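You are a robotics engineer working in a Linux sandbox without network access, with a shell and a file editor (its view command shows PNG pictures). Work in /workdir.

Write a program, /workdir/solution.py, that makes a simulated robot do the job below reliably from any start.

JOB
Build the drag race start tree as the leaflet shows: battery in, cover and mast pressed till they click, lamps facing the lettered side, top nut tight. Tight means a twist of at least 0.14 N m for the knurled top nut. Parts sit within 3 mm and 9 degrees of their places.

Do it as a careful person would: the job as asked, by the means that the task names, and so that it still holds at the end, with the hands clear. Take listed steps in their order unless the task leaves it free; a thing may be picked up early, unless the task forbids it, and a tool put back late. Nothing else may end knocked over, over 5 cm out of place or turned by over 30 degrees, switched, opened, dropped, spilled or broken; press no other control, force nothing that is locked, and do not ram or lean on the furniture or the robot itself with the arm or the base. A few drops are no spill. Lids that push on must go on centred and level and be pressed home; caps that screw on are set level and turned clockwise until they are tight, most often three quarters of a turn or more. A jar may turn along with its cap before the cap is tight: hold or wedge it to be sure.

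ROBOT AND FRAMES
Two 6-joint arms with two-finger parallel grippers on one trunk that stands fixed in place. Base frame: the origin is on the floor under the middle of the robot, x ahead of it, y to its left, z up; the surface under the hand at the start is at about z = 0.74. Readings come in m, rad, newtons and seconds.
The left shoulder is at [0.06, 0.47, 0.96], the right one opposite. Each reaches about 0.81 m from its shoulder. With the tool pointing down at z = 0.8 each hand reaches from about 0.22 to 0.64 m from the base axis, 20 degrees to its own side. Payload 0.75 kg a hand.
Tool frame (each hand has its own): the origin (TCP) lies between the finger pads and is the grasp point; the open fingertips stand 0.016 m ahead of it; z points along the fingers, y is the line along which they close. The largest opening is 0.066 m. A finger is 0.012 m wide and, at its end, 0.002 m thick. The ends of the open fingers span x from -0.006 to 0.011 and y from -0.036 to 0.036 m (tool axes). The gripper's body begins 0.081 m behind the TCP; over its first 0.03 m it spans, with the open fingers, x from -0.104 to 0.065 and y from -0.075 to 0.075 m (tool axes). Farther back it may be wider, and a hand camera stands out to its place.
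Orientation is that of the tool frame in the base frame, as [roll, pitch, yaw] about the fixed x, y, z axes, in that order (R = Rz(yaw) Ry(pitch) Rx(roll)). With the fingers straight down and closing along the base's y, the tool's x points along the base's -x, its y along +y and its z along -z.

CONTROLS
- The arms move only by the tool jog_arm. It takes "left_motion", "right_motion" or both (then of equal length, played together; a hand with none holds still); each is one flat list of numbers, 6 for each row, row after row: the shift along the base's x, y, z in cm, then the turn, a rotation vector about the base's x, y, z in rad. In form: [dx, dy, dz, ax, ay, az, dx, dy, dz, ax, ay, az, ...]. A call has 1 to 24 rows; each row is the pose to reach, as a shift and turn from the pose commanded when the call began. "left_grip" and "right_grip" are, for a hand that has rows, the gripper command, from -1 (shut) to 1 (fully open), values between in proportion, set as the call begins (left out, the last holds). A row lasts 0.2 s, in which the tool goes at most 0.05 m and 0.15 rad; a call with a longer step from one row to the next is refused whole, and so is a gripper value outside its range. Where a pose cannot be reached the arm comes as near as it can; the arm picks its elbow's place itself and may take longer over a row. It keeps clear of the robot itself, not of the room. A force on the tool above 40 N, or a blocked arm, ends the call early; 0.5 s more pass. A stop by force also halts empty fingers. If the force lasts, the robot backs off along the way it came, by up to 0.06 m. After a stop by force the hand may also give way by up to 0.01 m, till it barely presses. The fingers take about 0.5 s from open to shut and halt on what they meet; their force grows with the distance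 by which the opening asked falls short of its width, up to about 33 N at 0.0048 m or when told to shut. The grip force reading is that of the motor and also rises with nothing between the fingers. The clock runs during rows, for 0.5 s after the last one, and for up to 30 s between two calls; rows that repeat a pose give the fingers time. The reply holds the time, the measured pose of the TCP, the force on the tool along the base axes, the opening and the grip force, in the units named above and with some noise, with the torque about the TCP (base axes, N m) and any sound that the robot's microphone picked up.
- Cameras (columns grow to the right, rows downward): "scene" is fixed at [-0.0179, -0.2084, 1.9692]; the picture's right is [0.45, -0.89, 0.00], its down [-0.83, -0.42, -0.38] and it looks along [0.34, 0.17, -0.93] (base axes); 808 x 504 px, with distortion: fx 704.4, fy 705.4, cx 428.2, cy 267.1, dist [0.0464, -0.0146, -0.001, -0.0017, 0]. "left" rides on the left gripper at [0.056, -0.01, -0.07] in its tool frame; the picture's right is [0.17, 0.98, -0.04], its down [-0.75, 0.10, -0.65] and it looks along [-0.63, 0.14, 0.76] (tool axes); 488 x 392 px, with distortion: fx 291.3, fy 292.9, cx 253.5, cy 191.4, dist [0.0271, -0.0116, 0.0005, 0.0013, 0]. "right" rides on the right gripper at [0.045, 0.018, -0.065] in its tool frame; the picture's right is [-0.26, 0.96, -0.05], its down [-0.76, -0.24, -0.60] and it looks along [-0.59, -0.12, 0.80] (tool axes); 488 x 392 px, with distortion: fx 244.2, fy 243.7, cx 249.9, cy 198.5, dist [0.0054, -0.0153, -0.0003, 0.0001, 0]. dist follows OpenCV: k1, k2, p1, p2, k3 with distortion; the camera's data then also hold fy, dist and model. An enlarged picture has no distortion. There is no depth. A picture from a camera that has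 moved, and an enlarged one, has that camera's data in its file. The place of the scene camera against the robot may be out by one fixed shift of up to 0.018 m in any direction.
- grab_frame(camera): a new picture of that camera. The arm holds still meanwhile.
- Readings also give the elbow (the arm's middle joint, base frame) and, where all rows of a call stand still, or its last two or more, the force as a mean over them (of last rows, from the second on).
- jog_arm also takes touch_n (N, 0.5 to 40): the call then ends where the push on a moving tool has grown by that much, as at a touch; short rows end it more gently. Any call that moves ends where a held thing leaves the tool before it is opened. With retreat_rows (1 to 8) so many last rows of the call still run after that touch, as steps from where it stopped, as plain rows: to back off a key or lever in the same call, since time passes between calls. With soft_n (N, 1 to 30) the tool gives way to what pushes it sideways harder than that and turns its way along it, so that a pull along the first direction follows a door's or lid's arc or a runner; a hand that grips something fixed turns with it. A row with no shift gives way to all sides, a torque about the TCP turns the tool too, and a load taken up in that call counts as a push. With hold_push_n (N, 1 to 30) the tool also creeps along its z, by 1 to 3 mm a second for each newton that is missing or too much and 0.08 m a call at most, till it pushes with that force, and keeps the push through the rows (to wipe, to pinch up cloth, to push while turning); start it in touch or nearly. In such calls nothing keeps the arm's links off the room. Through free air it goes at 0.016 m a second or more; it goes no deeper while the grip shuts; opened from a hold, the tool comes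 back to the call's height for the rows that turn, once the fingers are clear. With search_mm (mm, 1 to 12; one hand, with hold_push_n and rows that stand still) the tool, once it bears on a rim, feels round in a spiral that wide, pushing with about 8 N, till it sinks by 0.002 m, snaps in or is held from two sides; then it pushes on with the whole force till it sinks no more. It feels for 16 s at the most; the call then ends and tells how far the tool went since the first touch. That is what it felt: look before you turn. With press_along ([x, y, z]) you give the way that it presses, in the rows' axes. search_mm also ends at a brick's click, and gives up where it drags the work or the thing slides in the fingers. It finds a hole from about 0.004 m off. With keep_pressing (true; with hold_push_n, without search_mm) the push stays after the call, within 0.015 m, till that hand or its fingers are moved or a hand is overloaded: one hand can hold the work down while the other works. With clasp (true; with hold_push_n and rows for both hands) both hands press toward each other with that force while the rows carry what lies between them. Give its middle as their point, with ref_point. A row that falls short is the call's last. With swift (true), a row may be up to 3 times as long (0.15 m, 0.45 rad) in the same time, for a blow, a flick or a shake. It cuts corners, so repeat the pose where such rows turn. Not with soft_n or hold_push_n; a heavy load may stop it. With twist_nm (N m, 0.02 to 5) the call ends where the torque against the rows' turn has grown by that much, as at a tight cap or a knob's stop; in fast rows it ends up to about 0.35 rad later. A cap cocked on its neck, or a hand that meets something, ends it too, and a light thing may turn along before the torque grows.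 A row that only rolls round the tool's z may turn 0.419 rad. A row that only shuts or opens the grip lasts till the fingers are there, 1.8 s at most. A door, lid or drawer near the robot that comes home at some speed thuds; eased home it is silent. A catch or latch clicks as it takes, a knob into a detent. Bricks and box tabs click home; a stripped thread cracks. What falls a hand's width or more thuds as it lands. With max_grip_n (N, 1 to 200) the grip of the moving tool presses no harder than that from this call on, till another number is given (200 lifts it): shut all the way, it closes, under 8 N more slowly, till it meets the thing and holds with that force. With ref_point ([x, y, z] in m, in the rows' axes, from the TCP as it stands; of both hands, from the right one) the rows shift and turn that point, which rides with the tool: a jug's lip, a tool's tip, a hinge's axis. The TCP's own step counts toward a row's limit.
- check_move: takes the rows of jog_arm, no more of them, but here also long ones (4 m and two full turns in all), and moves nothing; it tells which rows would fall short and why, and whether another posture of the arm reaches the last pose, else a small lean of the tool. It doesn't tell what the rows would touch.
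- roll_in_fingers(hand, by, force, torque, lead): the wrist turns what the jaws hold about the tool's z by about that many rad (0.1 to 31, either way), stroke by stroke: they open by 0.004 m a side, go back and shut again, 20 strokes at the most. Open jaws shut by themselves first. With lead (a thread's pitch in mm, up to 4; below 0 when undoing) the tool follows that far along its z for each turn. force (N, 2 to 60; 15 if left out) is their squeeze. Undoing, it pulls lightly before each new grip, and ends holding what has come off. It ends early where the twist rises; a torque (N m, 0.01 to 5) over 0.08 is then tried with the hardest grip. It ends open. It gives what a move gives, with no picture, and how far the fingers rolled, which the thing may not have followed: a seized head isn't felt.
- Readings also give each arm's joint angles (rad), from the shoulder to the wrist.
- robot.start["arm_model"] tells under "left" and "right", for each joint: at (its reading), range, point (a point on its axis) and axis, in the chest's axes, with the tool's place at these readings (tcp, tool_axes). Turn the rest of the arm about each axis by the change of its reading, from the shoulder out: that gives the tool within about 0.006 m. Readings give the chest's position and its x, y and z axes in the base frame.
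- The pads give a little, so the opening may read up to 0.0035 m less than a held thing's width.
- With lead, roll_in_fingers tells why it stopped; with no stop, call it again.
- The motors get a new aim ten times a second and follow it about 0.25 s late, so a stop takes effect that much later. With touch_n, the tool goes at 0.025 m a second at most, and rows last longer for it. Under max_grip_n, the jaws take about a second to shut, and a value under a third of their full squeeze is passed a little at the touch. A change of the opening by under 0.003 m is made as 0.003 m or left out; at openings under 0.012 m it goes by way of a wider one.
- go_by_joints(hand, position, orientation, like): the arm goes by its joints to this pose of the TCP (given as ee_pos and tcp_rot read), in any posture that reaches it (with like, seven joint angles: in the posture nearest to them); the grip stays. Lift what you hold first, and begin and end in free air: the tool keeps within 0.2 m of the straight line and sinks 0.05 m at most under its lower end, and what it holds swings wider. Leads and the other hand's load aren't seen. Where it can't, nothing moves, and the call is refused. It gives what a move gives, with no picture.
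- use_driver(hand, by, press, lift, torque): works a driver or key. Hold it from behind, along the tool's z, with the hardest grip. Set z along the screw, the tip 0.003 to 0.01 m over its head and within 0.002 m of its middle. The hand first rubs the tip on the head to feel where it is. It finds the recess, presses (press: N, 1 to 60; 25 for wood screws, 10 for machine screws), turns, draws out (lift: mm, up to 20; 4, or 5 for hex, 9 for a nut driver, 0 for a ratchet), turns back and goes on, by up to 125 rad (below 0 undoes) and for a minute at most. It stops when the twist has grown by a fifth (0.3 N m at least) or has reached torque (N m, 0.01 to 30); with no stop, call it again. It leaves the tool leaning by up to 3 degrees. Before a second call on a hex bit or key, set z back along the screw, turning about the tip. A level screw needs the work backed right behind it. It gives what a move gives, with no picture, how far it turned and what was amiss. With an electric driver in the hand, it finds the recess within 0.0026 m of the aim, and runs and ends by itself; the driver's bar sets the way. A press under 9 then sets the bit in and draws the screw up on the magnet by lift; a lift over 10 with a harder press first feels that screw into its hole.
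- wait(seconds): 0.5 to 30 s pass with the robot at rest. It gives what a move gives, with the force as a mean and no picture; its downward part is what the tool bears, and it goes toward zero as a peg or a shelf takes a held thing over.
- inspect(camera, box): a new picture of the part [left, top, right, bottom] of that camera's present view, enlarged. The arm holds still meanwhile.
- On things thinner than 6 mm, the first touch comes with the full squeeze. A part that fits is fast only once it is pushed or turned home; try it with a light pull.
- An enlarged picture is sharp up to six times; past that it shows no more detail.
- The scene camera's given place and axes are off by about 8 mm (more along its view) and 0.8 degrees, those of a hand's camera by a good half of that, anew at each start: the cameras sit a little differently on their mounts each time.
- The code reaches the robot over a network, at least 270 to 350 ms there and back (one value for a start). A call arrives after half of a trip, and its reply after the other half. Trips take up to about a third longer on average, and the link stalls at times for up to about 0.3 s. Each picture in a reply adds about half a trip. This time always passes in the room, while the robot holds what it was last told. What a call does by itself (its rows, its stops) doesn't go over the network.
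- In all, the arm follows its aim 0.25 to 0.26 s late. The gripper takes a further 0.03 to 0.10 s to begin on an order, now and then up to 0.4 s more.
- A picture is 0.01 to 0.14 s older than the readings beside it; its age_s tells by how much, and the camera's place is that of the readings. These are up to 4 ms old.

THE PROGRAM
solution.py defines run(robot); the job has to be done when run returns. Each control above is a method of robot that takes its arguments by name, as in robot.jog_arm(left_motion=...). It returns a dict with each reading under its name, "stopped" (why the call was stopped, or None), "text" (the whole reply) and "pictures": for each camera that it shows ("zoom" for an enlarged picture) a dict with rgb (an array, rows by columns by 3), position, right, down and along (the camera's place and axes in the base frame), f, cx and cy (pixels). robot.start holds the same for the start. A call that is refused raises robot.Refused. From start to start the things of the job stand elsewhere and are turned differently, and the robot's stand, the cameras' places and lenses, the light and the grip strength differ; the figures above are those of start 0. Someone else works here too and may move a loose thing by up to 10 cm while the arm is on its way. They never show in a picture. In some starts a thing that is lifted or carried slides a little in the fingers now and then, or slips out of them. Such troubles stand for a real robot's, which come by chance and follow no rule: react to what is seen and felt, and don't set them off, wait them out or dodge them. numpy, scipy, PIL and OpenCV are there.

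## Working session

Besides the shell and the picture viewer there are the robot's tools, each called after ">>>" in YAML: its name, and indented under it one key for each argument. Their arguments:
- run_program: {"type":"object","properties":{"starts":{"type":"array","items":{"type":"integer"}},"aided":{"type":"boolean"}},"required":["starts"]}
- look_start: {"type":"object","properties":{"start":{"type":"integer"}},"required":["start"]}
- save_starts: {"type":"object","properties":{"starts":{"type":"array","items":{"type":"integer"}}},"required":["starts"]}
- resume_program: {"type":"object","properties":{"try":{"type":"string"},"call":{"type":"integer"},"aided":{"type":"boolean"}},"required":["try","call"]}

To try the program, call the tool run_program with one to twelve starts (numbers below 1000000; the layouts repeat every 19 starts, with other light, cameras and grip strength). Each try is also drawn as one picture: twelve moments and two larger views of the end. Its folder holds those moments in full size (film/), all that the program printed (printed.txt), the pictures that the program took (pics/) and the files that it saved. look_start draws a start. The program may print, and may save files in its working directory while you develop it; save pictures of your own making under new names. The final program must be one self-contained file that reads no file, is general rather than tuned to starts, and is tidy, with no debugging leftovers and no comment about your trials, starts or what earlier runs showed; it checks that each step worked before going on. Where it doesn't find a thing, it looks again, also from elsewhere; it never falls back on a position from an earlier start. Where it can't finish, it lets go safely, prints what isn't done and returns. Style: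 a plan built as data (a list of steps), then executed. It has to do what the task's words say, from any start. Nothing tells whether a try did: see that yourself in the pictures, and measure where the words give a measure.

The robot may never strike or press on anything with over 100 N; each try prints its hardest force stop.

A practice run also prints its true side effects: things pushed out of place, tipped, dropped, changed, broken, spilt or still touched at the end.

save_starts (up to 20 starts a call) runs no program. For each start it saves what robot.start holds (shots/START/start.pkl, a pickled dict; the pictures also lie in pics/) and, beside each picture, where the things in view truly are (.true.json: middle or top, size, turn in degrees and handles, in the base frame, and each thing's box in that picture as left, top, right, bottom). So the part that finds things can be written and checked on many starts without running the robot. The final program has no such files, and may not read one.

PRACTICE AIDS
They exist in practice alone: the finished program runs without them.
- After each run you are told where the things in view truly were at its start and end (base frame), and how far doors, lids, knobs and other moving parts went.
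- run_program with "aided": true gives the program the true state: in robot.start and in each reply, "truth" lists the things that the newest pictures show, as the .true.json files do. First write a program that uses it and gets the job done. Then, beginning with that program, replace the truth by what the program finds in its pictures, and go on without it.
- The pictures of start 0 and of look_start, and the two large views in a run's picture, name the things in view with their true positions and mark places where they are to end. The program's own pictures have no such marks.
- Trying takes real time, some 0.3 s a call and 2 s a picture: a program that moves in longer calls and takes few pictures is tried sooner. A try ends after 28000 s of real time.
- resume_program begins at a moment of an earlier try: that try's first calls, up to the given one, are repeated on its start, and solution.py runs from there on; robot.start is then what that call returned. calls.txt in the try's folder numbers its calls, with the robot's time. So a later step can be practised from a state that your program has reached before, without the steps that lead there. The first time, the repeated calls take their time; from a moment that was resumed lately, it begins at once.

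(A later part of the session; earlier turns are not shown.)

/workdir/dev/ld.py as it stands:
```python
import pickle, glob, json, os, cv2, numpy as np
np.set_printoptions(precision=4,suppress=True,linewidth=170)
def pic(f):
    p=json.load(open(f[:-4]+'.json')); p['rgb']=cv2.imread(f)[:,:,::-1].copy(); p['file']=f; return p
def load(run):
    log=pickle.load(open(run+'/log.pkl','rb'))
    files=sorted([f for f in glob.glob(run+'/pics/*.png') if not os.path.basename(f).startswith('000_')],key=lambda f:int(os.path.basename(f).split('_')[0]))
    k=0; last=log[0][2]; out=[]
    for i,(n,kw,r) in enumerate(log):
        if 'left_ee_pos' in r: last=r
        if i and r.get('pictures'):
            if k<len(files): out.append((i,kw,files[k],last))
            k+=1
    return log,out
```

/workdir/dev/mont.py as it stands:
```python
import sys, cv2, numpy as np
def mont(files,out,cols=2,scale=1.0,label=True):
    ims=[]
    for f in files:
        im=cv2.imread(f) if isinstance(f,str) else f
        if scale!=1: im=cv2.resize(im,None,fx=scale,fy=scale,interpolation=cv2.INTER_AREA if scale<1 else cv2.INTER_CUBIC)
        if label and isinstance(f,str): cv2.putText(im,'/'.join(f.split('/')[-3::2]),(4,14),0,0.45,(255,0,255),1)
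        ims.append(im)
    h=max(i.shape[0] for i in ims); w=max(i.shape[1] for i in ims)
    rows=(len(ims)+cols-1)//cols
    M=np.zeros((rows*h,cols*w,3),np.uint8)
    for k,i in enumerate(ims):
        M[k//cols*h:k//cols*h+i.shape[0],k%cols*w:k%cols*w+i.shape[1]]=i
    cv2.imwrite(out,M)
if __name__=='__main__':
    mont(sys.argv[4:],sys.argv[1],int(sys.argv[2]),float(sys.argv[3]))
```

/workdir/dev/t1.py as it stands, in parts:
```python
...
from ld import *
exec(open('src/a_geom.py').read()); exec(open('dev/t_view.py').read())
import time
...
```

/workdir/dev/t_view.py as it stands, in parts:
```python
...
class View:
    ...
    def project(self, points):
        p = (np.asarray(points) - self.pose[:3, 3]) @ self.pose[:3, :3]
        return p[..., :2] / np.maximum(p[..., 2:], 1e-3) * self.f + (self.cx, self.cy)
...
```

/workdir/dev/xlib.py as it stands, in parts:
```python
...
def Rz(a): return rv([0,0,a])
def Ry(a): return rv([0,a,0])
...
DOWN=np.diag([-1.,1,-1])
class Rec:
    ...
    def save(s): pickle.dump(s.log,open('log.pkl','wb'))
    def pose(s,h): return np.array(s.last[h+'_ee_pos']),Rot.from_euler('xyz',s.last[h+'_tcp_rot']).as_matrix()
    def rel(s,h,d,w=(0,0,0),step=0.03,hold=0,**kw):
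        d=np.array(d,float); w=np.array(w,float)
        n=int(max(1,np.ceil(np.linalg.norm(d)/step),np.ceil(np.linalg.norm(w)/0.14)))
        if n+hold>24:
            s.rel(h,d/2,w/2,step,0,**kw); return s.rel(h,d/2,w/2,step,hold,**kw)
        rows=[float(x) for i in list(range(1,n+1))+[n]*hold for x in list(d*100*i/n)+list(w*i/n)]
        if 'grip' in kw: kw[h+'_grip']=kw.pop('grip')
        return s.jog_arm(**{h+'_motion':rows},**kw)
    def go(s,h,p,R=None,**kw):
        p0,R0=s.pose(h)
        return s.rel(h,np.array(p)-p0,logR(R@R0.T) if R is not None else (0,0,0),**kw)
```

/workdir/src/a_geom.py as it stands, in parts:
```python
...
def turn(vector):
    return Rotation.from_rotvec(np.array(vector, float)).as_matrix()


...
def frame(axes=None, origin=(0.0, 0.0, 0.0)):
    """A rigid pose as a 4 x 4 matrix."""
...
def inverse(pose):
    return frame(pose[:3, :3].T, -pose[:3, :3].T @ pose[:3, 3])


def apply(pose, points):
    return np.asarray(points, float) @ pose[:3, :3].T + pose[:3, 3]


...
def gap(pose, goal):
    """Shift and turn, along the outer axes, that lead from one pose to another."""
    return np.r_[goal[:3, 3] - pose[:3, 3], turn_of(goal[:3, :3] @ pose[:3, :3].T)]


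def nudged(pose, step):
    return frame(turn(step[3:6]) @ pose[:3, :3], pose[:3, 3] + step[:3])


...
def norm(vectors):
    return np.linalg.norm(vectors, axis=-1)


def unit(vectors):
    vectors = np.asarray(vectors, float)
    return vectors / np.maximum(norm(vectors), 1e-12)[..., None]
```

```bash
cd /workdir && cat >> dev/xlib.py <<'E'
    def cam_in_tool(s,h):
        p=s.start['pictures'][h]; R=Rot.from_euler('xyz',s.start[h+'_tcp_rot']).as_matrix()
        return R.T@(p['position']-np.array(s.start[h+'_ee_pos'])), R.T@np.column_stack([p['right'],p['down'],p['along']])
    def zoom(s,h,X,size):
        pic=s.start['pictures'][h]
        if h=='scene': t,R=pic['position'],np.column_stack([pic['right'],pic['down'],pic['along']])
        else:
            p,Rt=s.pose(h); c,Rc=s.cam_in_tool(h); t=p+Rt@c; R=Rt@Rc
        d=R.T@(np.array(X)-t); u=pic['cx']+pic['f']*d[0]/d[2]; v=pic['cy']+pic['f']*d[1]/d[2]; k=size/2*pic['f']/d[2]
        H,W=pic['rgb'].shape[:2]
        b=[int(np.clip(u-k,0,W-20)),int(np.clip(v-k,0,H-20)),int(np.clip(u+k,20,W)),int(np.clip(v+k,20,H))]
        return s.inspect(camera=h,box=b)
    def full(s,h):
        H,W=s.start['pictures'][h]['rgb'].shape[:2]
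        return s.inspect(camera=h,box=[0,0,W,H])
E
cat > dev/x2.py <<'E'
def run(robot):
    r=Rec(robot)
    try:
        # left looks at the right gripper, which turns
        r.go('left',[0.3,0.25,1.0],DOWN)
        r.go('right',[0.33,-0.15,0.9],DOWN)
        r.go('left',[0.3,0.12,0.95],Rz(-1.5)@Ry(-0.8)@DOWN)
        for yaw in (0,0.52,1.05,1.57,2.36,3.0,0,-0.78,-1.57):
            q=r.go('right',[0.33,-0.15,0.9],Rz(yaw)@DOWN)
            r.wait(seconds=0.5)
            r.full('left'); r.zoom('left',[0.33,-0.15,0.96],0.18)
        r.go('right',[0.33,-0.15,0.9],Rz(-1.57)@DOWN,grip=-0.4)
        r.wait(seconds=0.5)
        r.zoom('left',[0.33,-0.15,0.96],0.18); r.zoom('left',[0.33,-0.15,0.91],0.08)
        r.go('right',[0.33,-0.15,0.9],DOWN)
        r.wait(seconds=0.5)
        r.zoom('left',[0.33,-0.15,0.96],0.18); r.zoom('left',[0.33,-0.15,0.91],0.08)
        r.go('left',[0.3,0.45,1.05],DOWN)
        # close-ups
        for X,size,yaw,back,up in [([0.429,-0.354,0.9],0.04,-1.0,0.06,-0.02),([0.429,-0.354,0.76],0.07,-1.0,0.09,0.05),([0.455,-0.235,0.77],0.05,0,0.07,0.05),([0.48,-0.175,0.76],0.07,0.3,0.07,0.06),
                    ([0.364,-0.024,0.759],0.04,1.2,0.06,0.05),([0.348,-0.202,0.76],0.08,1.0,0.06,0.05),([0.264,-0.178,0.758],0.06,0.3,0.05,0.05),([0.3,-0.055,0.759],0.07,0.7,0.05,0.05)]:
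            r.rel('right',[0,0,0.04],grip=1)
            r.go('right',np.array(X)+Rz(yaw)@[-back,0,up],Rz(yaw)@Ry(-0.5)@DOWN)
            r.wait(seconds=0.5)
            r.full('right'); r.zoom('right',X,size)
    finally: r.save()
E
cat dev/xlib.py dev/x2.py > solution.py
```

```text
(no output)
```

>>> run_program:
  starts: [1]
  aided: true

```text
start 1: the program ran to its end; ended at 108 s after 88 calls; force stops 0; side effects: none; picture: runs/005_start1/film.png
truly, at the start (base frame, m): start tree base middle [0.464, -0.212, 0.768], turned 68.0 degrees; block battery middle [0.264, -0.178, 0.758], turned 173.0 degrees; red lamp pod middle [0.488, -0.027, 0.759], turned -131.0 degrees; green lamp pod middle [0.364, -0.122, 0.759], turned 171.0 degrees; amber lamp pod middle [0.426, 0.048, 0.759], turned -131.0 degrees; amber lamp pod middle [0.307, 0.054, 0.759], turned -141.0 degrees; amber lamp pod middle [0.3, -0.055, 0.759], turned -66.0 degrees; white lamp pod middle [0.353, -0.307, 0.759], turned -1.0 degrees; battery cover middle [0.348, -0.202, 0.76], turned -29.0 degrees; square mast middle [0.429, -0.354, 0.833], turned -100.0 degrees; knurled top nut middle [0.364, -0.024, 0.759], turned 11.0 degrees; boxed car middle [0.328, -0.501, 0.762], turned -68.0 degrees; start tree leaflet middle [0.636, -0.24, 0.88], turned -99.0 degrees; flat teal box left side middle [0.346, -0.666, 0.749], turned to 0.0 degrees (shut 90.0, open 0.0); flat teal box left back ear middle [0.435, -0.682, 0.749], turned to 0.0 degrees (shut 90.0, open 0.0); flat teal box left lid wing middle [0.521, -0.706, 0.749], turned to 0.0 degrees (shut 90.0, open 0.0)
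truly, at the end (base frame, m): start tree base middle [0.464, -0.212, 0.768], turned 68.0 degrees; block battery middle [0.264, -0.178, 0.758], turned 173.0 degrees; red lamp pod middle [0.488, -0.027, 0.759], turned -131.0 degrees; green lamp pod middle [0.364, -0.122, 0.759], turned 171.0 degrees; amber lamp pod middle [0.426, 0.048, 0.759], turned -131.0 degrees; amber lamp pod middle [0.307, 0.054, 0.759], turned -141.0 degrees; amber lamp pod middle [0.3, -0.055, 0.759], turned -66.0 degrees; white lamp pod middle [0.353, -0.307, 0.759], turned -1.0 degrees; battery cover middle [0.348, -0.202, 0.76], turned -29.0 degrees; square mast middle [0.429, -0.354, 0.833], turned -100.0 degrees; knurled top nut middle [0.364, -0.024, 0.759], turned 11.0 degrees; start tree leaflet middle [0.636, -0.24, 0.88], turned -99.0 degrees; boxed car middle [0.328, -0.501, 0.762], turned -68.0 degrees
truly, parts that move: flat teal box left side turns from 90 (shut) to 0 (open) degrees: 0 at the start, 0 to 0 on the way, 0 at the end; flat teal box left back ear turns from 90 (shut) to 0 (open) degrees: 0 at the start, 0 to 0 on the way, 0 at the end; flat teal box left lid wing turns from 90 (shut) to 0 (open) degrees: 0 at the start, 0 to 0 on the way, 0 at the end; flat teal box left front ear turns from 90 (shut) to 0 (open) degrees: -0 at the start, -0 to -0 on the way, -0 at the end
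```

```bash
cd /workdir && P=runs/005_start1/pics; python3 dev/mont.py tmp/a.png 3 1 $(ls $P/*zoom.png | sed -n '1p;7p;11p;17,22p'); python3 dev/mont.py tmp/b.png 3 1 $(ls $P/*zoom.png | sed -n '23p;24p;26p;28p;30p;32p;34p;36p;38p')
```

```text
(no output)
```

View /workdir/tmp/a.png

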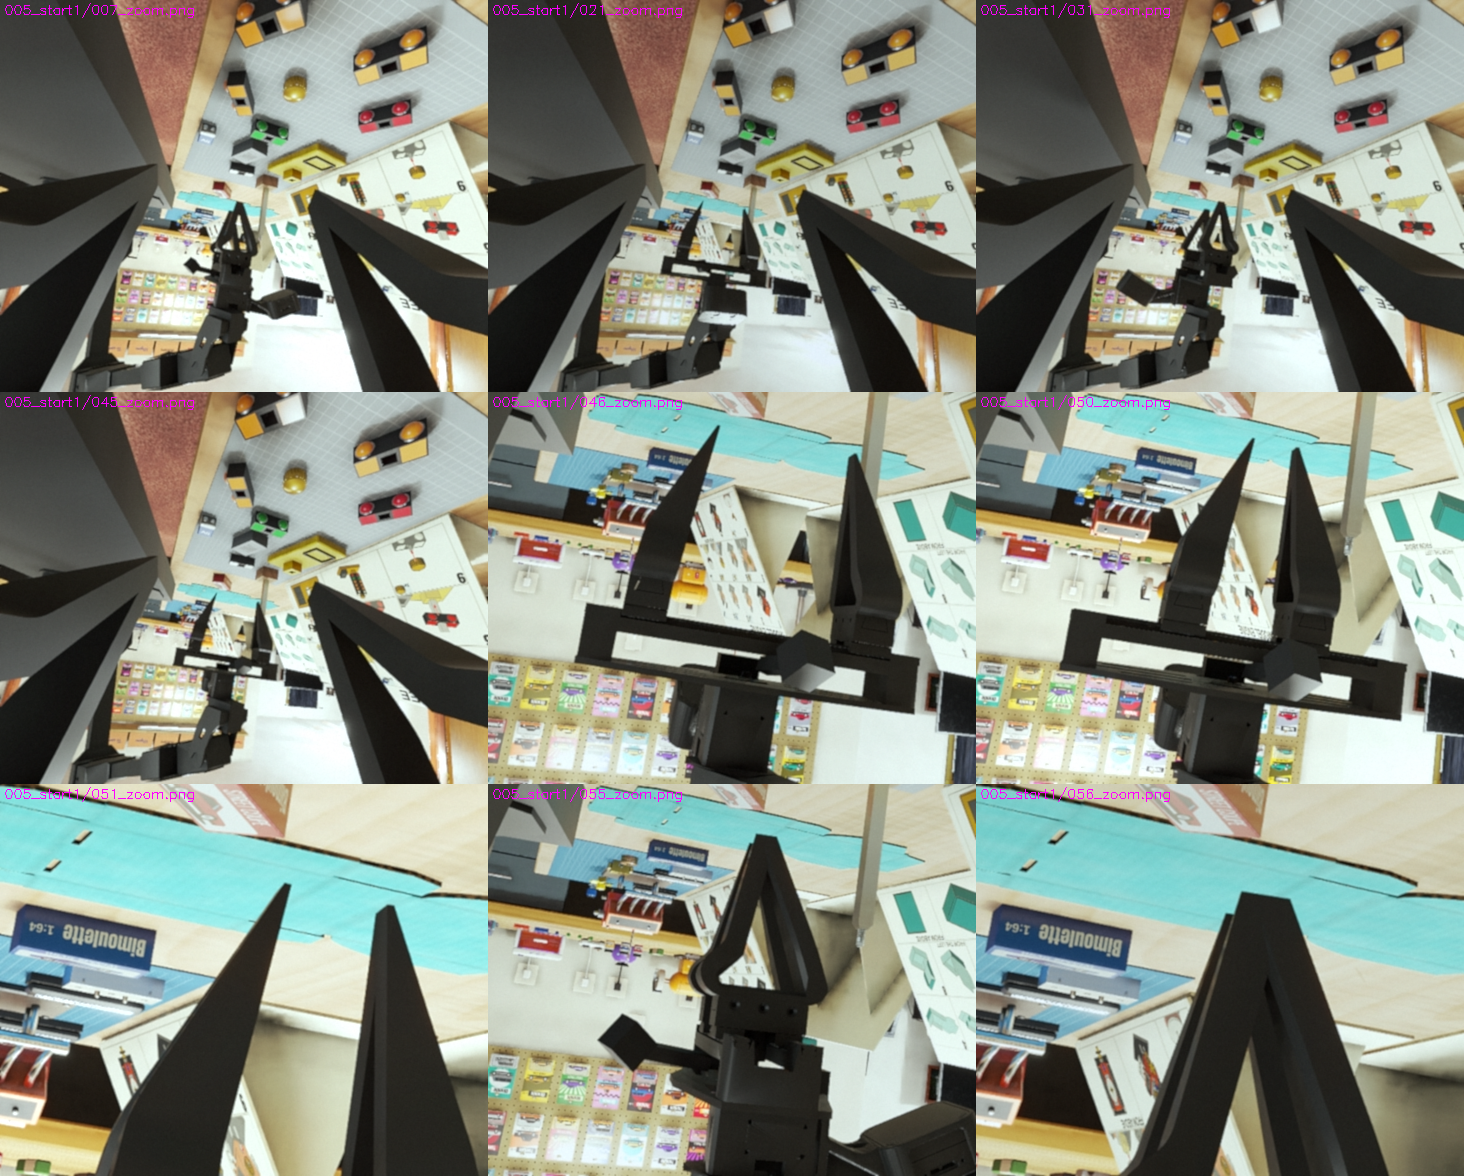

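View /workdir/tmp/b.png

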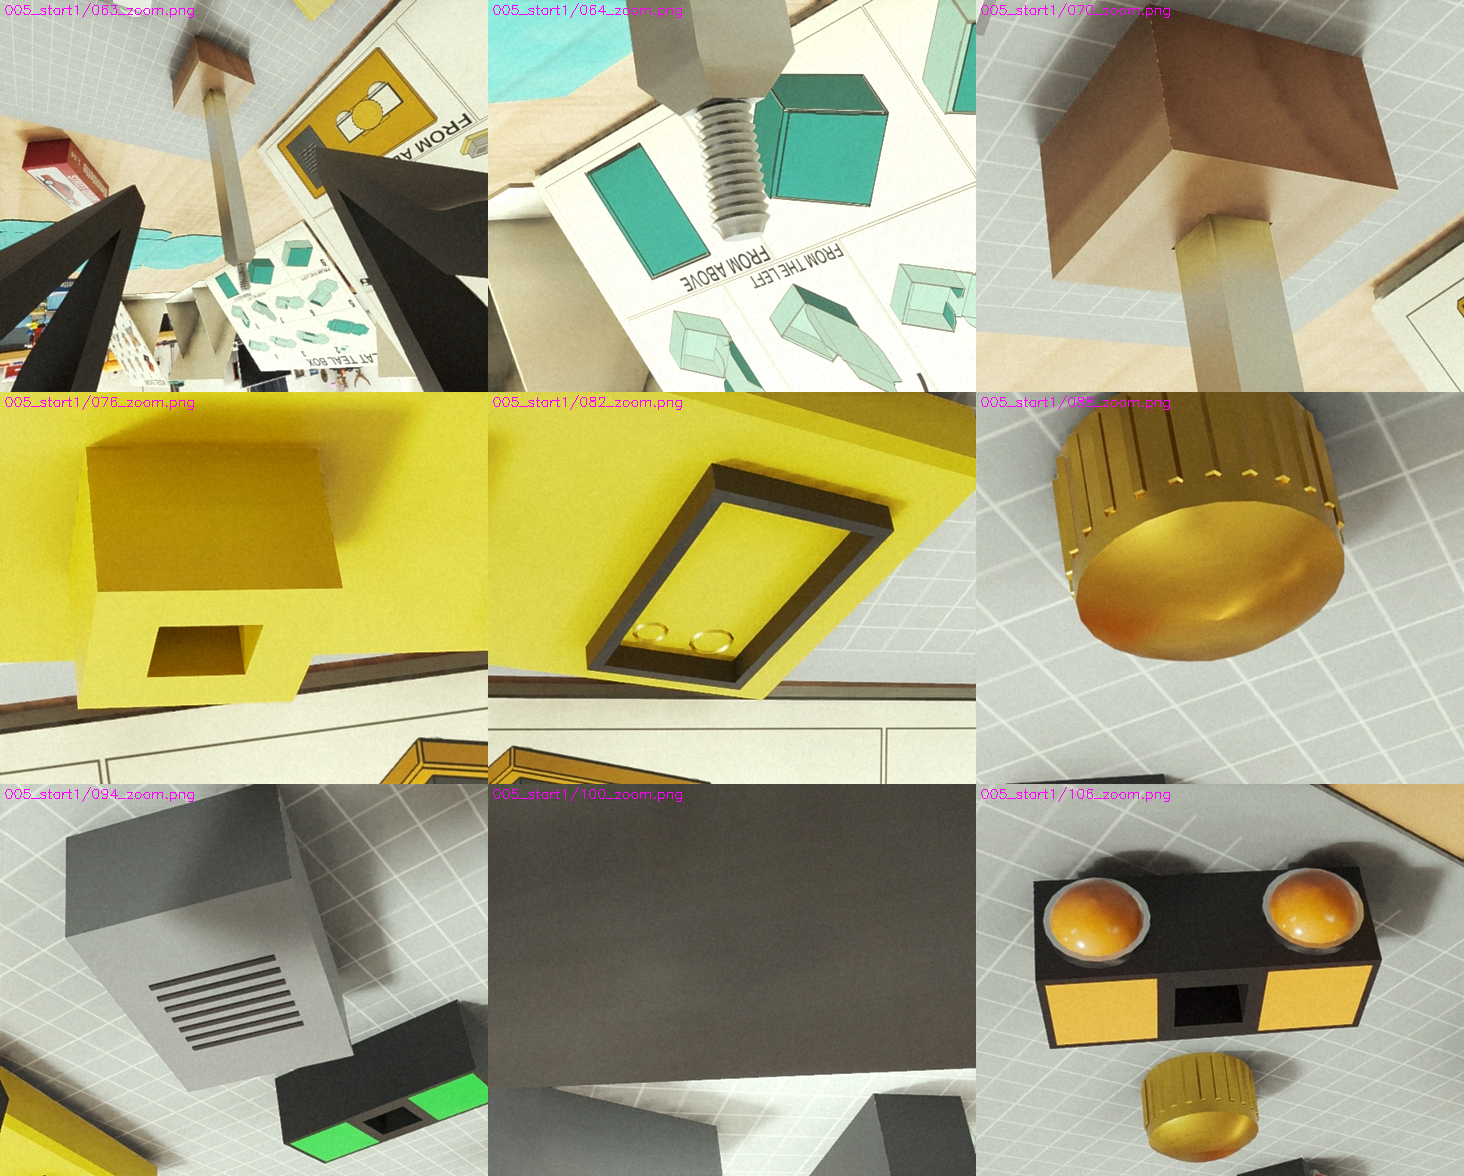

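```bash
cd /workdir && cat > dev/t2.py <<'E'
import sys; sys.path.insert(0,'dev')
from ld import *
from mont import mont
exec(open('src/a_geom.py').read()); exec(open('dev/t_view.py').read())
log,ps=load('runs/005_start1')
ims=[]
def tool(last,h='right'): return frame(Rotation.from_euler('xyz',last[h+'_tcp_rot']).as_matrix(),last[h+'_ee_pos'])
for ks,ax in (((0,20),0),((10,11),0),((16,18),1),((6,7),1)):
    out=None
    for k in ks:
        i,kw,f,last=ps[k]; v=View(pic(f)); T=tool(last)
        a,z=np.meshgrid(np.arange(-130,130,0.4),np.arange(-240,40,0.4))
        P=np.zeros(a.shape+(3,)); P[...,ax]=a/1000; P[...,2]=z/1000
        uv=v.project(apply(T,P)).astype(np.float32)
        im=cv2.remap((255*(v.rgb[:,:,::-1]/255.)**0.6).astype(np.uint8),uv[...,0],uv[...,1],cv2.INTER_LINEAR)
        out=im if out is None else np.where(im.sum(2,keepdims=True)>0,im,out)
    out=np.ascontiguousarray(out)
    for x in range(-120,130,20):
        cv2.line(out,(int((x+130)/.4),0),(int((x+130)/.4),700),(255,0,255) if x==0 else (255,160,0),1); cv2.putText(out,str(x),(int((x+130)/.4)+2,12),0,0.4,(0,0,255))
    for x in range(-220,40,20):
        cv2.line(out,(0,int((x+240)/.4)),(700,int((x+240)/.4)),(255,0,255) if x==0 else (255,160,0),1); cv2.putText(out,str(x),(2,int((x+240)/.4)-2),0,0.4,(0,0,255))
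    ims.append(out)
mont(ims,'tmp/a.png',2)
s=log[0][2]
for h in ('left','right'): print(apply(inverse(tool(s,h)),s['pictures'][h]['position']))
for n,kw,r in log:
    if r.get('stopped') or 'short' in r['text']: print(n,r['stopped'],r['text'][-300:])
E
python3 dev/t2.py
```

```text
[ 0.0492 -0.0141 -0.0657]
[ 0.0542  0.0144 -0.0704]
```

View /workdir/tmp/a.png

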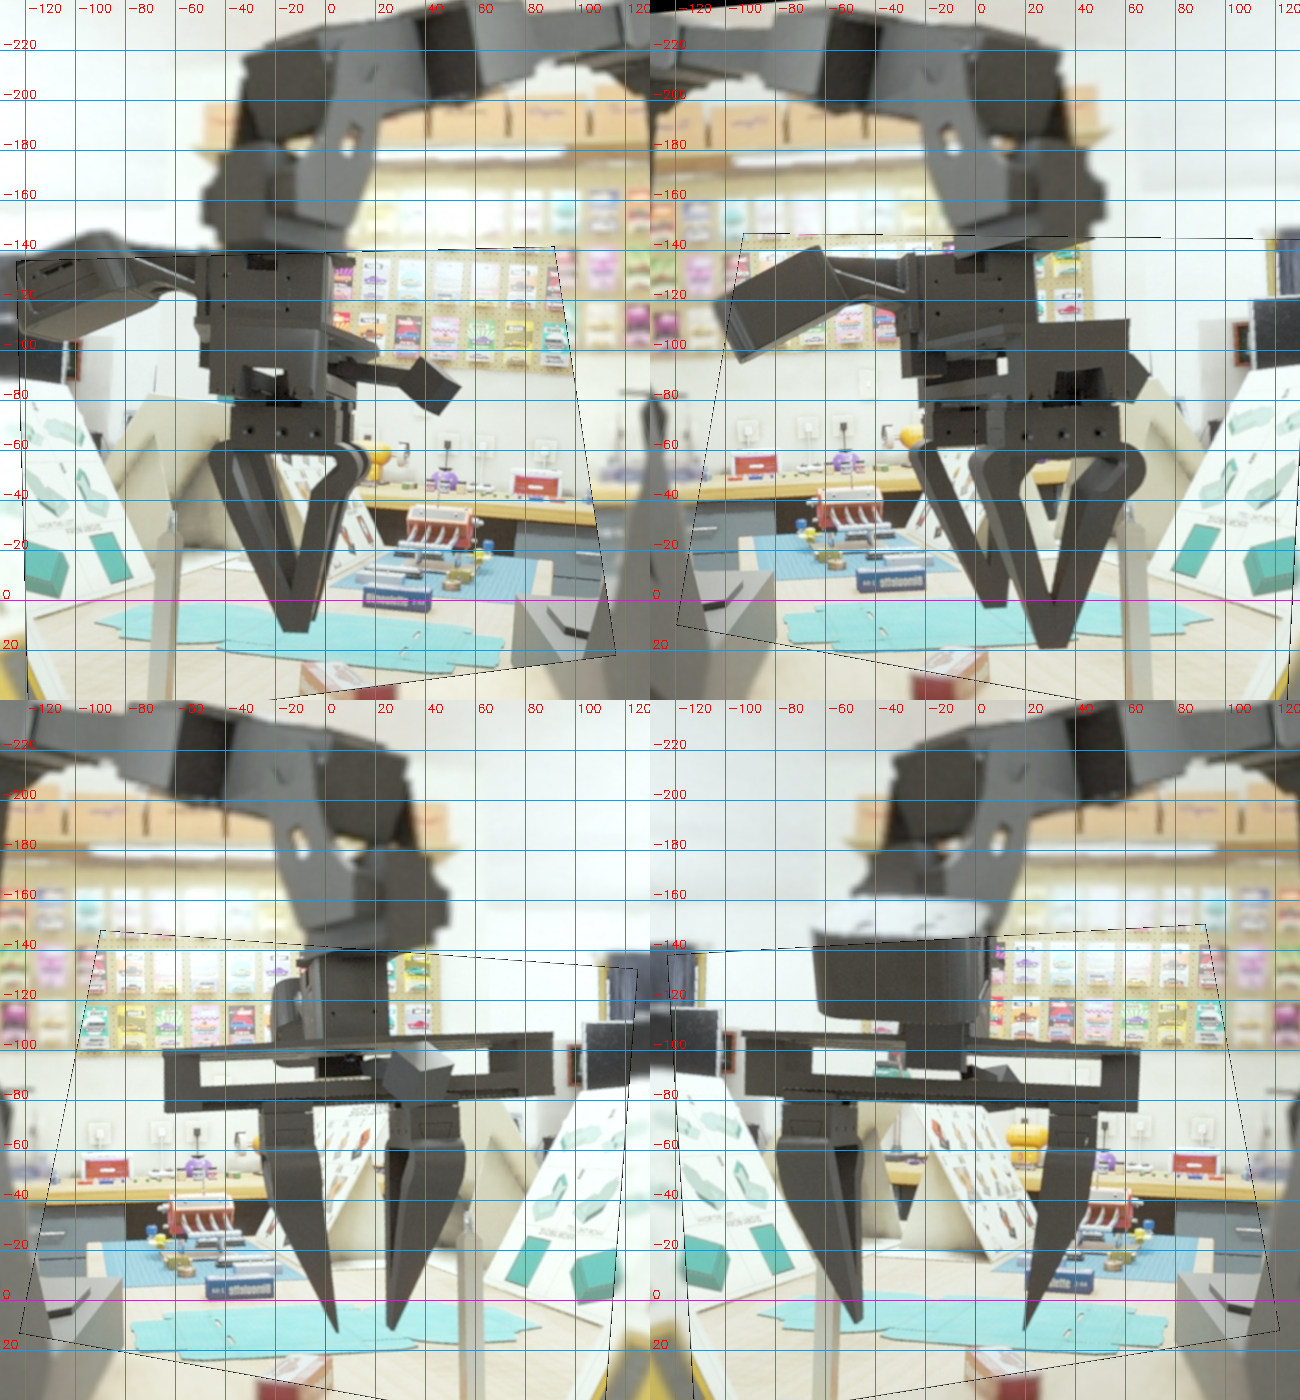

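```bash
cd /workdir && cat > dev/t_kin.py <<'E'
class Chain:
    def __init__(self, model, start):
        use=[0,1,3,4,5,6]
        chest=frame(Rotation.from_matrix(np.array(start['chest axes']).T).as_matrix(),start['chest position'])
        self.at=np.array(model['at'])[use]; self.range=np.array(model['range'])[use]
        self.point=apply(chest,np.array(model['point'])[use]); self.axis=unit(np.array(model['axis'])[use]@chest[:3,:3].T)
        self.tool=chest@frame(Rotation.from_matrix(np.array(model['tool_axes']).T).as_matrix(),model['tcp'])
    def fk(self,q):
        T=np.eye(4); P=[];A=[]
        for p,a,d in zip(self.point,self.axis,q-self.at):
            P.append(apply(T,p)); A.append(T[:3,:3]@a)
            R=turn(a*d); T=T@frame(R,p-R@p)
        T=T@self.tool; A=np.array(A)
        return T,np.vstack([np.cross(A,T[:3,3]-np.array(P)).T,A.T])
    def ik(self,T,q):
        q=q.copy()
        for _ in range(20):
            F,J=self.fk(q); e=gap(F,T); d=np.linalg.solve(J,e); q+=d*min(1,0.5/max(1e-9,norm(d)))
            if norm(e)<1e-7: break
        return q
def tool(r,h): return frame(Rotation.from_euler('xyz',r[h+'_tcp_rot']).as_matrix(),r[h+'_ee_pos'])
def joints(r,h): return np.array(r[h+'_joint angles'])[[0,1,3,4,5,6]]
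E
cat > dev/t3.py <<'E'
import sys; sys.path.insert(0,'dev')
from ld import *
exec(open('src/a_geom.py').read()); exec(open('dev/t_kin.py').read())
log,ps=load(sys.argv[1]); h=sys.argv[2]
s=log[0][2]; ch=Chain(s['arm_model'][h],s); cmd=tool(s,h)
E=[];Tq=[];qp=joints(s,h)
for n,kw,r in log:
    if n!='jog_arm' and n!='start': continue
    if h+'_motion' in kw:
        m=np.array(kw[h+'_motion'][-6:]); m[:3]/=100; cmd=nudged(cmd,m)
    elif n!='start': continue
    q0=joints(r,h); q=ch.ik(tool(r,h),q0); qc=ch.ik(cmd,q)
    tau=ch.fk(q)[1].T@np.r_[r[h+'_ft_force'],r[h+'_moment']]
    E.append(qc-q); Tq.append(tau)
    if len(E)<50: print('dq',np.round((q-qp)*1000).astype(int),'err',np.round((qc-q)*1000,1),'tau',np.round(tau,2))
    qp=q
E=np.array(E);Tq=np.array(Tq)
for j in range(6):
    p=np.polyfit(E[:,j],Tq[:,j],1); print(j,p,np.std(Tq[:,j]-np.polyval(p,E[:,j])),'err range',E[:,j].min(),E[:,j].max())
E
python3 dev/t3.py runs/004_start1 right
```

```text
dq [ 0  0  2 -1 -2  0] err [-0. -0.  0. -0. -0. -0.] tau [-0.2   0.1  -0.25 -0.07 -0.25  0.03]
dq [556  15   0  -5 -28 554] err [ 5.7  1.   0.7  6.2 -7.7  8.2] tau [-0.27  0.47  2.91 -0.1   1.81 -0.08]
dq [  55  249   -8    1 -241   61] err [  5.1   9.7  -7.6  11.9 -14.1   2.2] tau [-0.47  0.96  3.3  -0.29  1.97 -0.1 ]
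dq [   3   99   57    2 -176    6] err [  3.2  12.8   0.3  15.4  -9.1 -10.9] tau [ 0.2  -1.37 -0.95 -0.1  -0.04 -0.12]
dq [    0     8     9    17     5 -1012] err [ 5.5 12.6 -8.3 -9.6  1.6  2. ] tau [ 0.2  -0.85  0.14  0.24  0.36  0.1 ]
dq [   -1    -1     1    -3     3 -1002] err [  5.6   4.3  -1.  -22.7 -16.4  15. ] tau [ 0.29 -0.04  1.33  0.31  0.84  0.15]
dq [   -8     2    -8     6     7 -1013] err [  4.2  -7.4  16.2 -16.4 -43.9  12.6] tau [-0.33  0.41  1.38 -0.16  0.83  0.04]
dq [   1   11  -22  -28   35 2516] err [  8.7  15.1 -22.8   0.3   9.   10.6] tau [-0.44 -0.18  1.32 -0.15  1.03 -0.03]
dq [  16    0   -1  -10  -16 1522] err [ -1.2  -3.2   9.3  23.3 -25.2 -12.3] tau [-0.39 -0.46 -0.29 -0.1   0.09 -0.02]
dq [   69   641 -1187    35   541  -930] err [  1.2   7.9 -28.8  13.3  10.4 -11.9] tau [-0.28  2.06  3.83 -0.14  3.81  0.08]
dq [    0    44  -105    11    74 -1511] err [  5.8  -3.8  -6.5 -12.3  -3.8  -1.6] tau [0.44 0.67 1.55 0.18 1.87 0.08]
dq [-223 -463  847  -48 -385 1269] err [ -7.4 -18.7  -5.9   8.9   5.4   0.4] tau [ 0.17  0.01 -3.55  0.05 -2.85 -0.09]
dq [ 170 -469  813   60 -366 -823] err [  8.4 -11.1   6.4 -11.2  -6.8   3.1] tau [-0.41  0.42 -2.28  0.03 -1.53  0.13]
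dq [ 189  441 -568  -62  163 2341] err [  1.   -0.9  -3.   21.4 -23.5  -8.8] tau [-0.25  0.67  3.05 -0.23  1.89 -0.13]
dq [ -319  -161  -318    44   481 -1465] err [ -4.3 -20.5  -3.5  10.4  -2.9  -9.7] tau [0.16 1.67 1.33 0.11 0.24 0.08]
dq [  96  -54  573  -21 -591   93] err [  3.6  11.5   2.8  12.  -10.1  -5.3] tau [-0.38 -1.41 -1.35 -0.17 -0.31 -0.05]
dq [ 0  0  4 -2 -5  1] err [ 1.7 13.6 -3.8 13.9 -4.2 -8.4] tau [-0.42 -1.05 -0.26 -0.1   0.15  0.01]
dq [-1  5  0  3 -2 -2] err [ 0.7 10.6 -7.5 11.1 -1.  -7.8] tau [-0.01 -0.41  0.92  0.04  0.73 -0.01]
dq [ 1  1 -1 -2  2  2] err [ -1.7  11.4  -9.4  12.9  -1.4 -11.2] tau [-0.15 -0.67  0.74  0.08  0.71  0.09]
dq [0 2 0 0 0 0] err [ -3.7  10.8 -12.7  12.8  -0.2 -13.2] tau [-0.14  0.2   2.4   0.07  1.44  0.09]
dq [ 0  1  1  1 -1 -1] err [ -4.9  12.1 -16.6  11.9   1.7 -13.9] tau [-0.09  0.24  2.37  0.15  1.38  0.1 ]
dq [ 0  3 -3 -2  1 -2] err [ -6.7  11.3 -17.2  13.5   1.7 -13.4] tau [0.44 0.75 2.97 0.29 1.61 0.11]
dq [ 0  0 -1  0  1  0] err [ -8.5  13.1 -19.2  13.6   1.9 -15.3] tau [0.15 0.27 2.67 0.25 1.6  0.15]
dq [ 0  4 -6  0  2  0] err [ -9.9  10.6 -16.5  13.6   1.7 -16.7] tau [0.29 0.78 3.17 0.24 1.73 0.08]
dq [0 0 0 0 0 0] err [ -8.2   8.8 -13.3  13.5   0.2 -15. ] tau [0.15 0.47 2.17 0.17 1.19 0.08]
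dq [0 0 0 0 0 0] err [ -6.5   6.9 -10.   13.5  -1.2 -13.3] tau [0.25 0.23 1.15 0.13 0.69 0.05]
dq [0 0 0 0 0 0] err [ -4.9   5.1  -6.8  13.5  -2.6 -11.5] tau [-0.14 -0.77 -0.82  0.04 -0.18  0.05]
dq [ 0  0  1  1 -2 -1] err [-2.8  3.7 -4.3 12.6 -1.5 -9. ] tau [-0.28 -1.06 -2.09 -0.1  -0.91 -0.02]
dq [0 0 0 0 0 0] err [-1.1  1.9 -1.1 12.6 -2.9 -7.3] tau [-0.21 -0.69 -1.75 -0.08 -0.81 -0.02]
dq [ 1  0  3 -1 -1  3] err [-0.3  0.  -0.7 13.4 -3.6 -9. ] tau [-0.09 -0.85 -2.06 -0.02 -0.97 -0.03]
dq [-1  0  4  1 -2 -2] err [ 2.  -1.6 -1.6 12.3 -3.3 -5.3] tau [-0.32 -0.58 -2.4  -0.15 -1.28 -0.08]
dq [ 0  0  6  0 -3  2] err [ 3.6 -3.  -4.8 12.2 -1.5 -5.6] tau [-0.22 -0.02 -2.02 -0.08 -1.25 -0.05]
dq [ 3  1 -2 -2  2  4] err [ 2.6 -2.3 -6.  13.9 -2.5 -7.7] tau [-0.43  0.16 -1.12 -0.13 -0.72 -0.01]
dq [0 0 0 0 0 0] err [ 3.8 -0.4 -9.4 13.8 -1.  -6.4] tau [-0.13  0.12 -0.3  -0.05 -0.26 -0.04]
dq [ 3 -1  2  0 -1  3] err [  2.5   2.8 -14.9  13.8   1.4  -7.7] tau [-0.5   0.01  0.01 -0.16 -0.03 -0.05]
dq [ 1  1 -2  2  2  2] err [  3.5   3.6 -16.4  11.9   0.6  -7.6] tau [-0.71  0.85  1.58 -0.23  0.67 -0.01]
dq [ 1  0 -1  0  1 -1] err [  4.1   5.7 -18.9  11.9   1.   -5. ] tau [-0.52  1.43  2.62 -0.14  1.12 -0.02]
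dq [ 2  0 -6 -2  2  4] err [  3.2   7.8 -16.   13.9   0.2  -6.9] tau [-0.23  0.9   2.7  -0.08  1.37 -0.07]
dq [ 2  0  1  0 -1  2] err [  2.5   9.7 -20.1  13.9   2.4  -7.7] tau [-0.87  0.76  2.45 -0.28  1.31 -0.02]
dq [-1  0 -4  2  1 -2] err [  4.6  11.9 -20.   12.2   2.9  -4.5] tau [-0.26  0.77  2.8  -0.04  1.5  -0.02]
dq [0 0 0 0 0 0] err [  3.    9.9 -16.4  12.3   1.4  -6.1] tau [-0.53  0.79  2.87 -0.18  1.54 -0.05]
dq [0 0 0 0 0 0] err [  1.3   7.7 -12.6  12.3  -0.3  -7.9] tau [-0.47 -0.28 -0.15 -0.15  0.1   0.01]
dq [0 0 0 0 0 0] err [-0.   5.5 -8.8 12.4 -1.9 -9.3] tau [-0.48 -0.41 -0.19 -0.12  0.1   0.02]
dq [ 0 -1  2  0 -4  0] err [ -1.6   4.5  -7.3  12.7   0.6 -11. ] tau [ 0.2  -0.74 -1.92  0.18 -0.89  0.08]
dq [0 1 2 0 1 0] err [ -3.2   1.5  -5.9  12.4  -2.2 -12.6] tau [ 0.05 -0.28 -1.63  0.16 -0.92  0.11]
dq [ 0 -1  5  0 -4  0] err [ -4.8   0.7  -7.2  12.5   0.  -14.1] tau [-0.57 -0.76 -2.44 -0.07 -1.23  0.11]
dq [0 1 3 0 0 0] err [ -6.4  -1.9  -6.4  12.4  -1.  -15.7] tau [ 0.27 -0.29 -2.18  0.25 -1.26  0.13]
dq [ 1  0  2 -2  0  0] err [ -8.6  -4.1  -4.6  14.1  -2.1 -17. ] tau [-0.19 -0.23 -2.4   0.09 -1.43  0.11]
dq [ 1 -1  5 -1 -2  2] err [ -9.3  -4.9 -10.1  14.8   2.  -19.1] tau [ 0.14 -0.06 -2.6   0.23 -1.61  0.15]
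0 [-35.2222  -0.1459] 0.24893157767864846 err range -0.009925909574259761 0.008710202862046046
1 [-38.0039   0.2766] 0.7200764619465229 err range -0.020508070884361462 0.015118752184175355
2 [-103.0568   -0.8798] 1.6909935676726469 err range -0.028802210587679955 0.016172646738523255
3 [-2.2698  0.0677] 0.16588515612006968 err range -0.022684856763670828 0.023255678138215982
4 [-24.3634  -0.034 ] 1.1827790537787488 err range -0.043854055847035056 0.0104405728469672
5 [-4.2744  0.0012] 0.07112608594198983 err range -0.01908799547605744 0.015014809188351741
```

```bash
cd /workdir && sed -i 's/cmd=tool(s,h)$/cmd=frame(DOWN,tool(s,h)[:3,3]+np.array(eval(sys.argv[3]))\/1000)/; s/,.tau.,np.round(tau,2))/,"F",r[h+"_ft_force"],r[h+"_moment"])/; s/len(E)<50/len(E)<33/' dev/t3.py && python3 dev/t3.py runs/004_start1 right "[-1,0,7]"
```

```text
dq [ 0  0  2 -1 -2  0] err [ -0.1 -19.6   1.    1.3  -1.2   0.4] F [1.2, -0.2, -0.2] [0.02, -0.02, -0.03]
dq [556  15   0  -5 -28 554] err [ 12.6 -16.4  -0.5  -3.5  -6.5  17.4] F [-5.7, -6.9, -2.1] [0.04, 0.09, 0.08]
dq [  55  249   -8    1 -241   61] err [ 11.7 -11.6   0.5   0.2 -17.7  14.4] F [-5.3, -7.8, -0.7] [-0.09, 0.06, 0.1]
dq [   3   99   57    2 -176    6] err [  9.8 -10.8  13.1   2.6 -15.3   3.7] F [0.3, 0.6, 3.2] [-0.12, 0.01, 0.12]
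dq [    0     8     9    17     5 -1012] err [  3.3 -11.6   5.7   0.8  -5.9  -5.3] F [-2.0, -1.2, 2.4] [0.12, 0.0, -0.1]
dq [   -1    -1     1    -3     3 -1002] err [ -1.8 -11.6  -1.7   1.   -2.2  -4.9] F [-3.9, -2.8, 1.2] [0.12, -0.01, -0.15]
dq [   -8     2    -8     6     7 -1013] err [  0.1 -13.6  -1.3  -1.3  -4.8   0.8] F [-2.0, -3.2, 0.3] [-0.12, 0.01, -0.04]
dq [   1   11  -22  -28   35 2516] err [ 10.9 -10.2  -6.9  -0.9  -1.4  13.9] F [-2.4, -4.2, 1.9] [-0.02, 0.09, 0.03]
dq [  16    0   -1  -10  -16 1522] err [  9.6 -17.5   6.3  -0.2  -8.   11.7] F [0.9, -0.4, 1.3] [-0.05, 0.16, 0.02]
dq [   69   641 -1187    35   541  -930] err [  6.4 -34.8  32.1   1.6 -23.9  -6.1] F [-11.6, -15.7, 0.5] [0.03, -0.1, -0.08]
dq [    0    44  -105    11    74 -1511] err [  2.  -46.7  55.5   2.8 -35.5  -4.5] F [-6.2, -6.7, 0.8] [-0.03, 0.05, -0.08]
dq [-223 -463  847  -48 -385 1269] err [ -3.2 -42.9  13.3   0.8  -7.7   7.7] F [11.3, 9.4, -2.9] [0.0, 0.13, 0.08]
dq [ 170 -469  813   60 -366 -823] err [  6.1 -37.4  15.9  -0.8  -8.   -4.9] F [5.8, 5.7, -3.5] [-0.04, 0.1, -0.13]
dq [ 189  441 -568  -62  163 2341] err [ 10.5 -11.  -11.1   0.1   1.5  12.1] F [-4.3, -8.9, 1.7] [0.05, -0.1, 0.13]
dq [ -319  -161  -318    44   481 -1465] err [  0.6 -39.2   3.3   1.9  -9.   -3.4] F [-1.4, -0.6, -3.5] [0.02, 0.0, -0.08]
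dq [  96  -54  573  -21 -591   93] err [ 10.2 -12.4  16.1  -1.2 -16.5   9.9] F [2.0, 0.7, 2.9] [-0.04, 0.07, 0.05]
dq [ 0  0  4 -2 -5  1] err [  8.2 -10.2   9.5   0.8 -10.7   6.8] F [-0.2, -1.6, 2.6] [0.11, -0.02, -0.01]
dq [-1  5  0  3 -2 -2] err [  7.2 -13.3   5.9  -2.   -7.5   7.3] F [-2.6, -2.9, 2.0] [0.07, 0.02, 0.01]
dq [ 1  1 -1 -2  2  2] err [  4.8 -12.4   4.1  -0.2  -8.    3.8] F [-2.5, -2.9, 2.6] [0.07, 0.02, -0.09]
dq [0 2 0 0 0 0] err [  2.8 -13.    0.8  -0.2  -6.9   1.8] F [-5.2, -5.8, 1.6] [0.11, -0.04, -0.09]
dq [ 0  1  1  1 -1 -1] err [  1.5 -11.8  -3.1  -1.1  -5.1   1. ] F [-5.2, -5.6, 1.4] [0.17, -0.02, -0.1]
dq [ 0  3 -3 -2  1 -2] err [ -0.3 -12.6  -3.6   0.6  -5.2   1.4] F [-6.8, -5.5, 0.6] [0.1, -0.06, -0.11]
dq [ 0  0 -1  0  1  0] err [ -2.1 -10.8  -5.6   0.7  -5.   -0.5] F [-6.3, -5.8, 1.7] [0.11, -0.02, -0.15]
dq [ 0  4 -6  0  2  0] err [ -3.6 -13.3  -2.8   0.8  -5.3  -2. ] F [-6.9, -6.2, 0.7] [0.12, -0.03, -0.08]
dq [0 0 0 0 0 0] err [ -1.9 -15.1   0.4   0.7  -6.7  -0.2] F [-4.8, -4.4, 0.6] [0.11, -0.04, -0.08]
dq [0 0 0 0 0 0] err [ -0.1 -16.9   3.6   0.6  -8.    1.5] F [-2.8, -2.0, 0.5] [-0.02, 0.0, -0.05]
dq [0 0 0 0 0 0] err [  1.6 -18.7   6.7   0.5  -9.3   3.3] F [1.1, 0.9, 1.6] [-0.04, 0.11, -0.05]
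dq [ 0  0  1  1 -2 -1] err [  3.6 -20.2   9.2  -0.3  -8.2   5.9] F [4.0, 3.3, 1.2] [-0.07, 0.11, 0.02]
dq [0 0 0 0 0 0] err [  5.4 -22.   12.3  -0.4  -9.5   7.7] F [3.6, 3.1, 0.5] [-0.08, 0.11, 0.02]
dq [ 1  0  3 -1 -1  3] err [  6.2 -23.8  12.7   0.3 -10.2   6.1] F [3.9, 3.8, 0.6] [-0.05, 0.12, 0.03]
dq [-1  0  4  1 -2 -2] err [  8.6 -25.4  11.7  -0.8  -9.7   9.9] F [5.5, 4.6, -0.5] [-0.06, 0.14, 0.08]
dq [ 0  0  6  0 -3  2] err [ 10.2 -26.9   8.5  -1.   -7.9   9.6] F [5.1, 4.6, -1.8] [-0.04, 0.12, 0.05]
0 [-45.5839   0.0876] 0.21586350369399823 err range -0.003564777622129811 0.012588084645428266
1 [-37.7935  -0.6091] 0.7088346208134101 err range -0.04666905874616023 -0.010160606397467964
2 [-54.5825   0.2719] 1.786384893263705 err range -0.011082692640272285 0.05549859523693407
3 [22.4541  0.043 ] 0.16444454091155328 err range -0.0035085048377748555 0.00305250060321106
4 [-64.036   -0.4488] 1.1489551051192908 err range -0.0355045970618848 0.0014725233266570381
5 [-11.827    0.0812] 0.04556955873725968 err range -0.006106032088690649 0.017385231116794242
```

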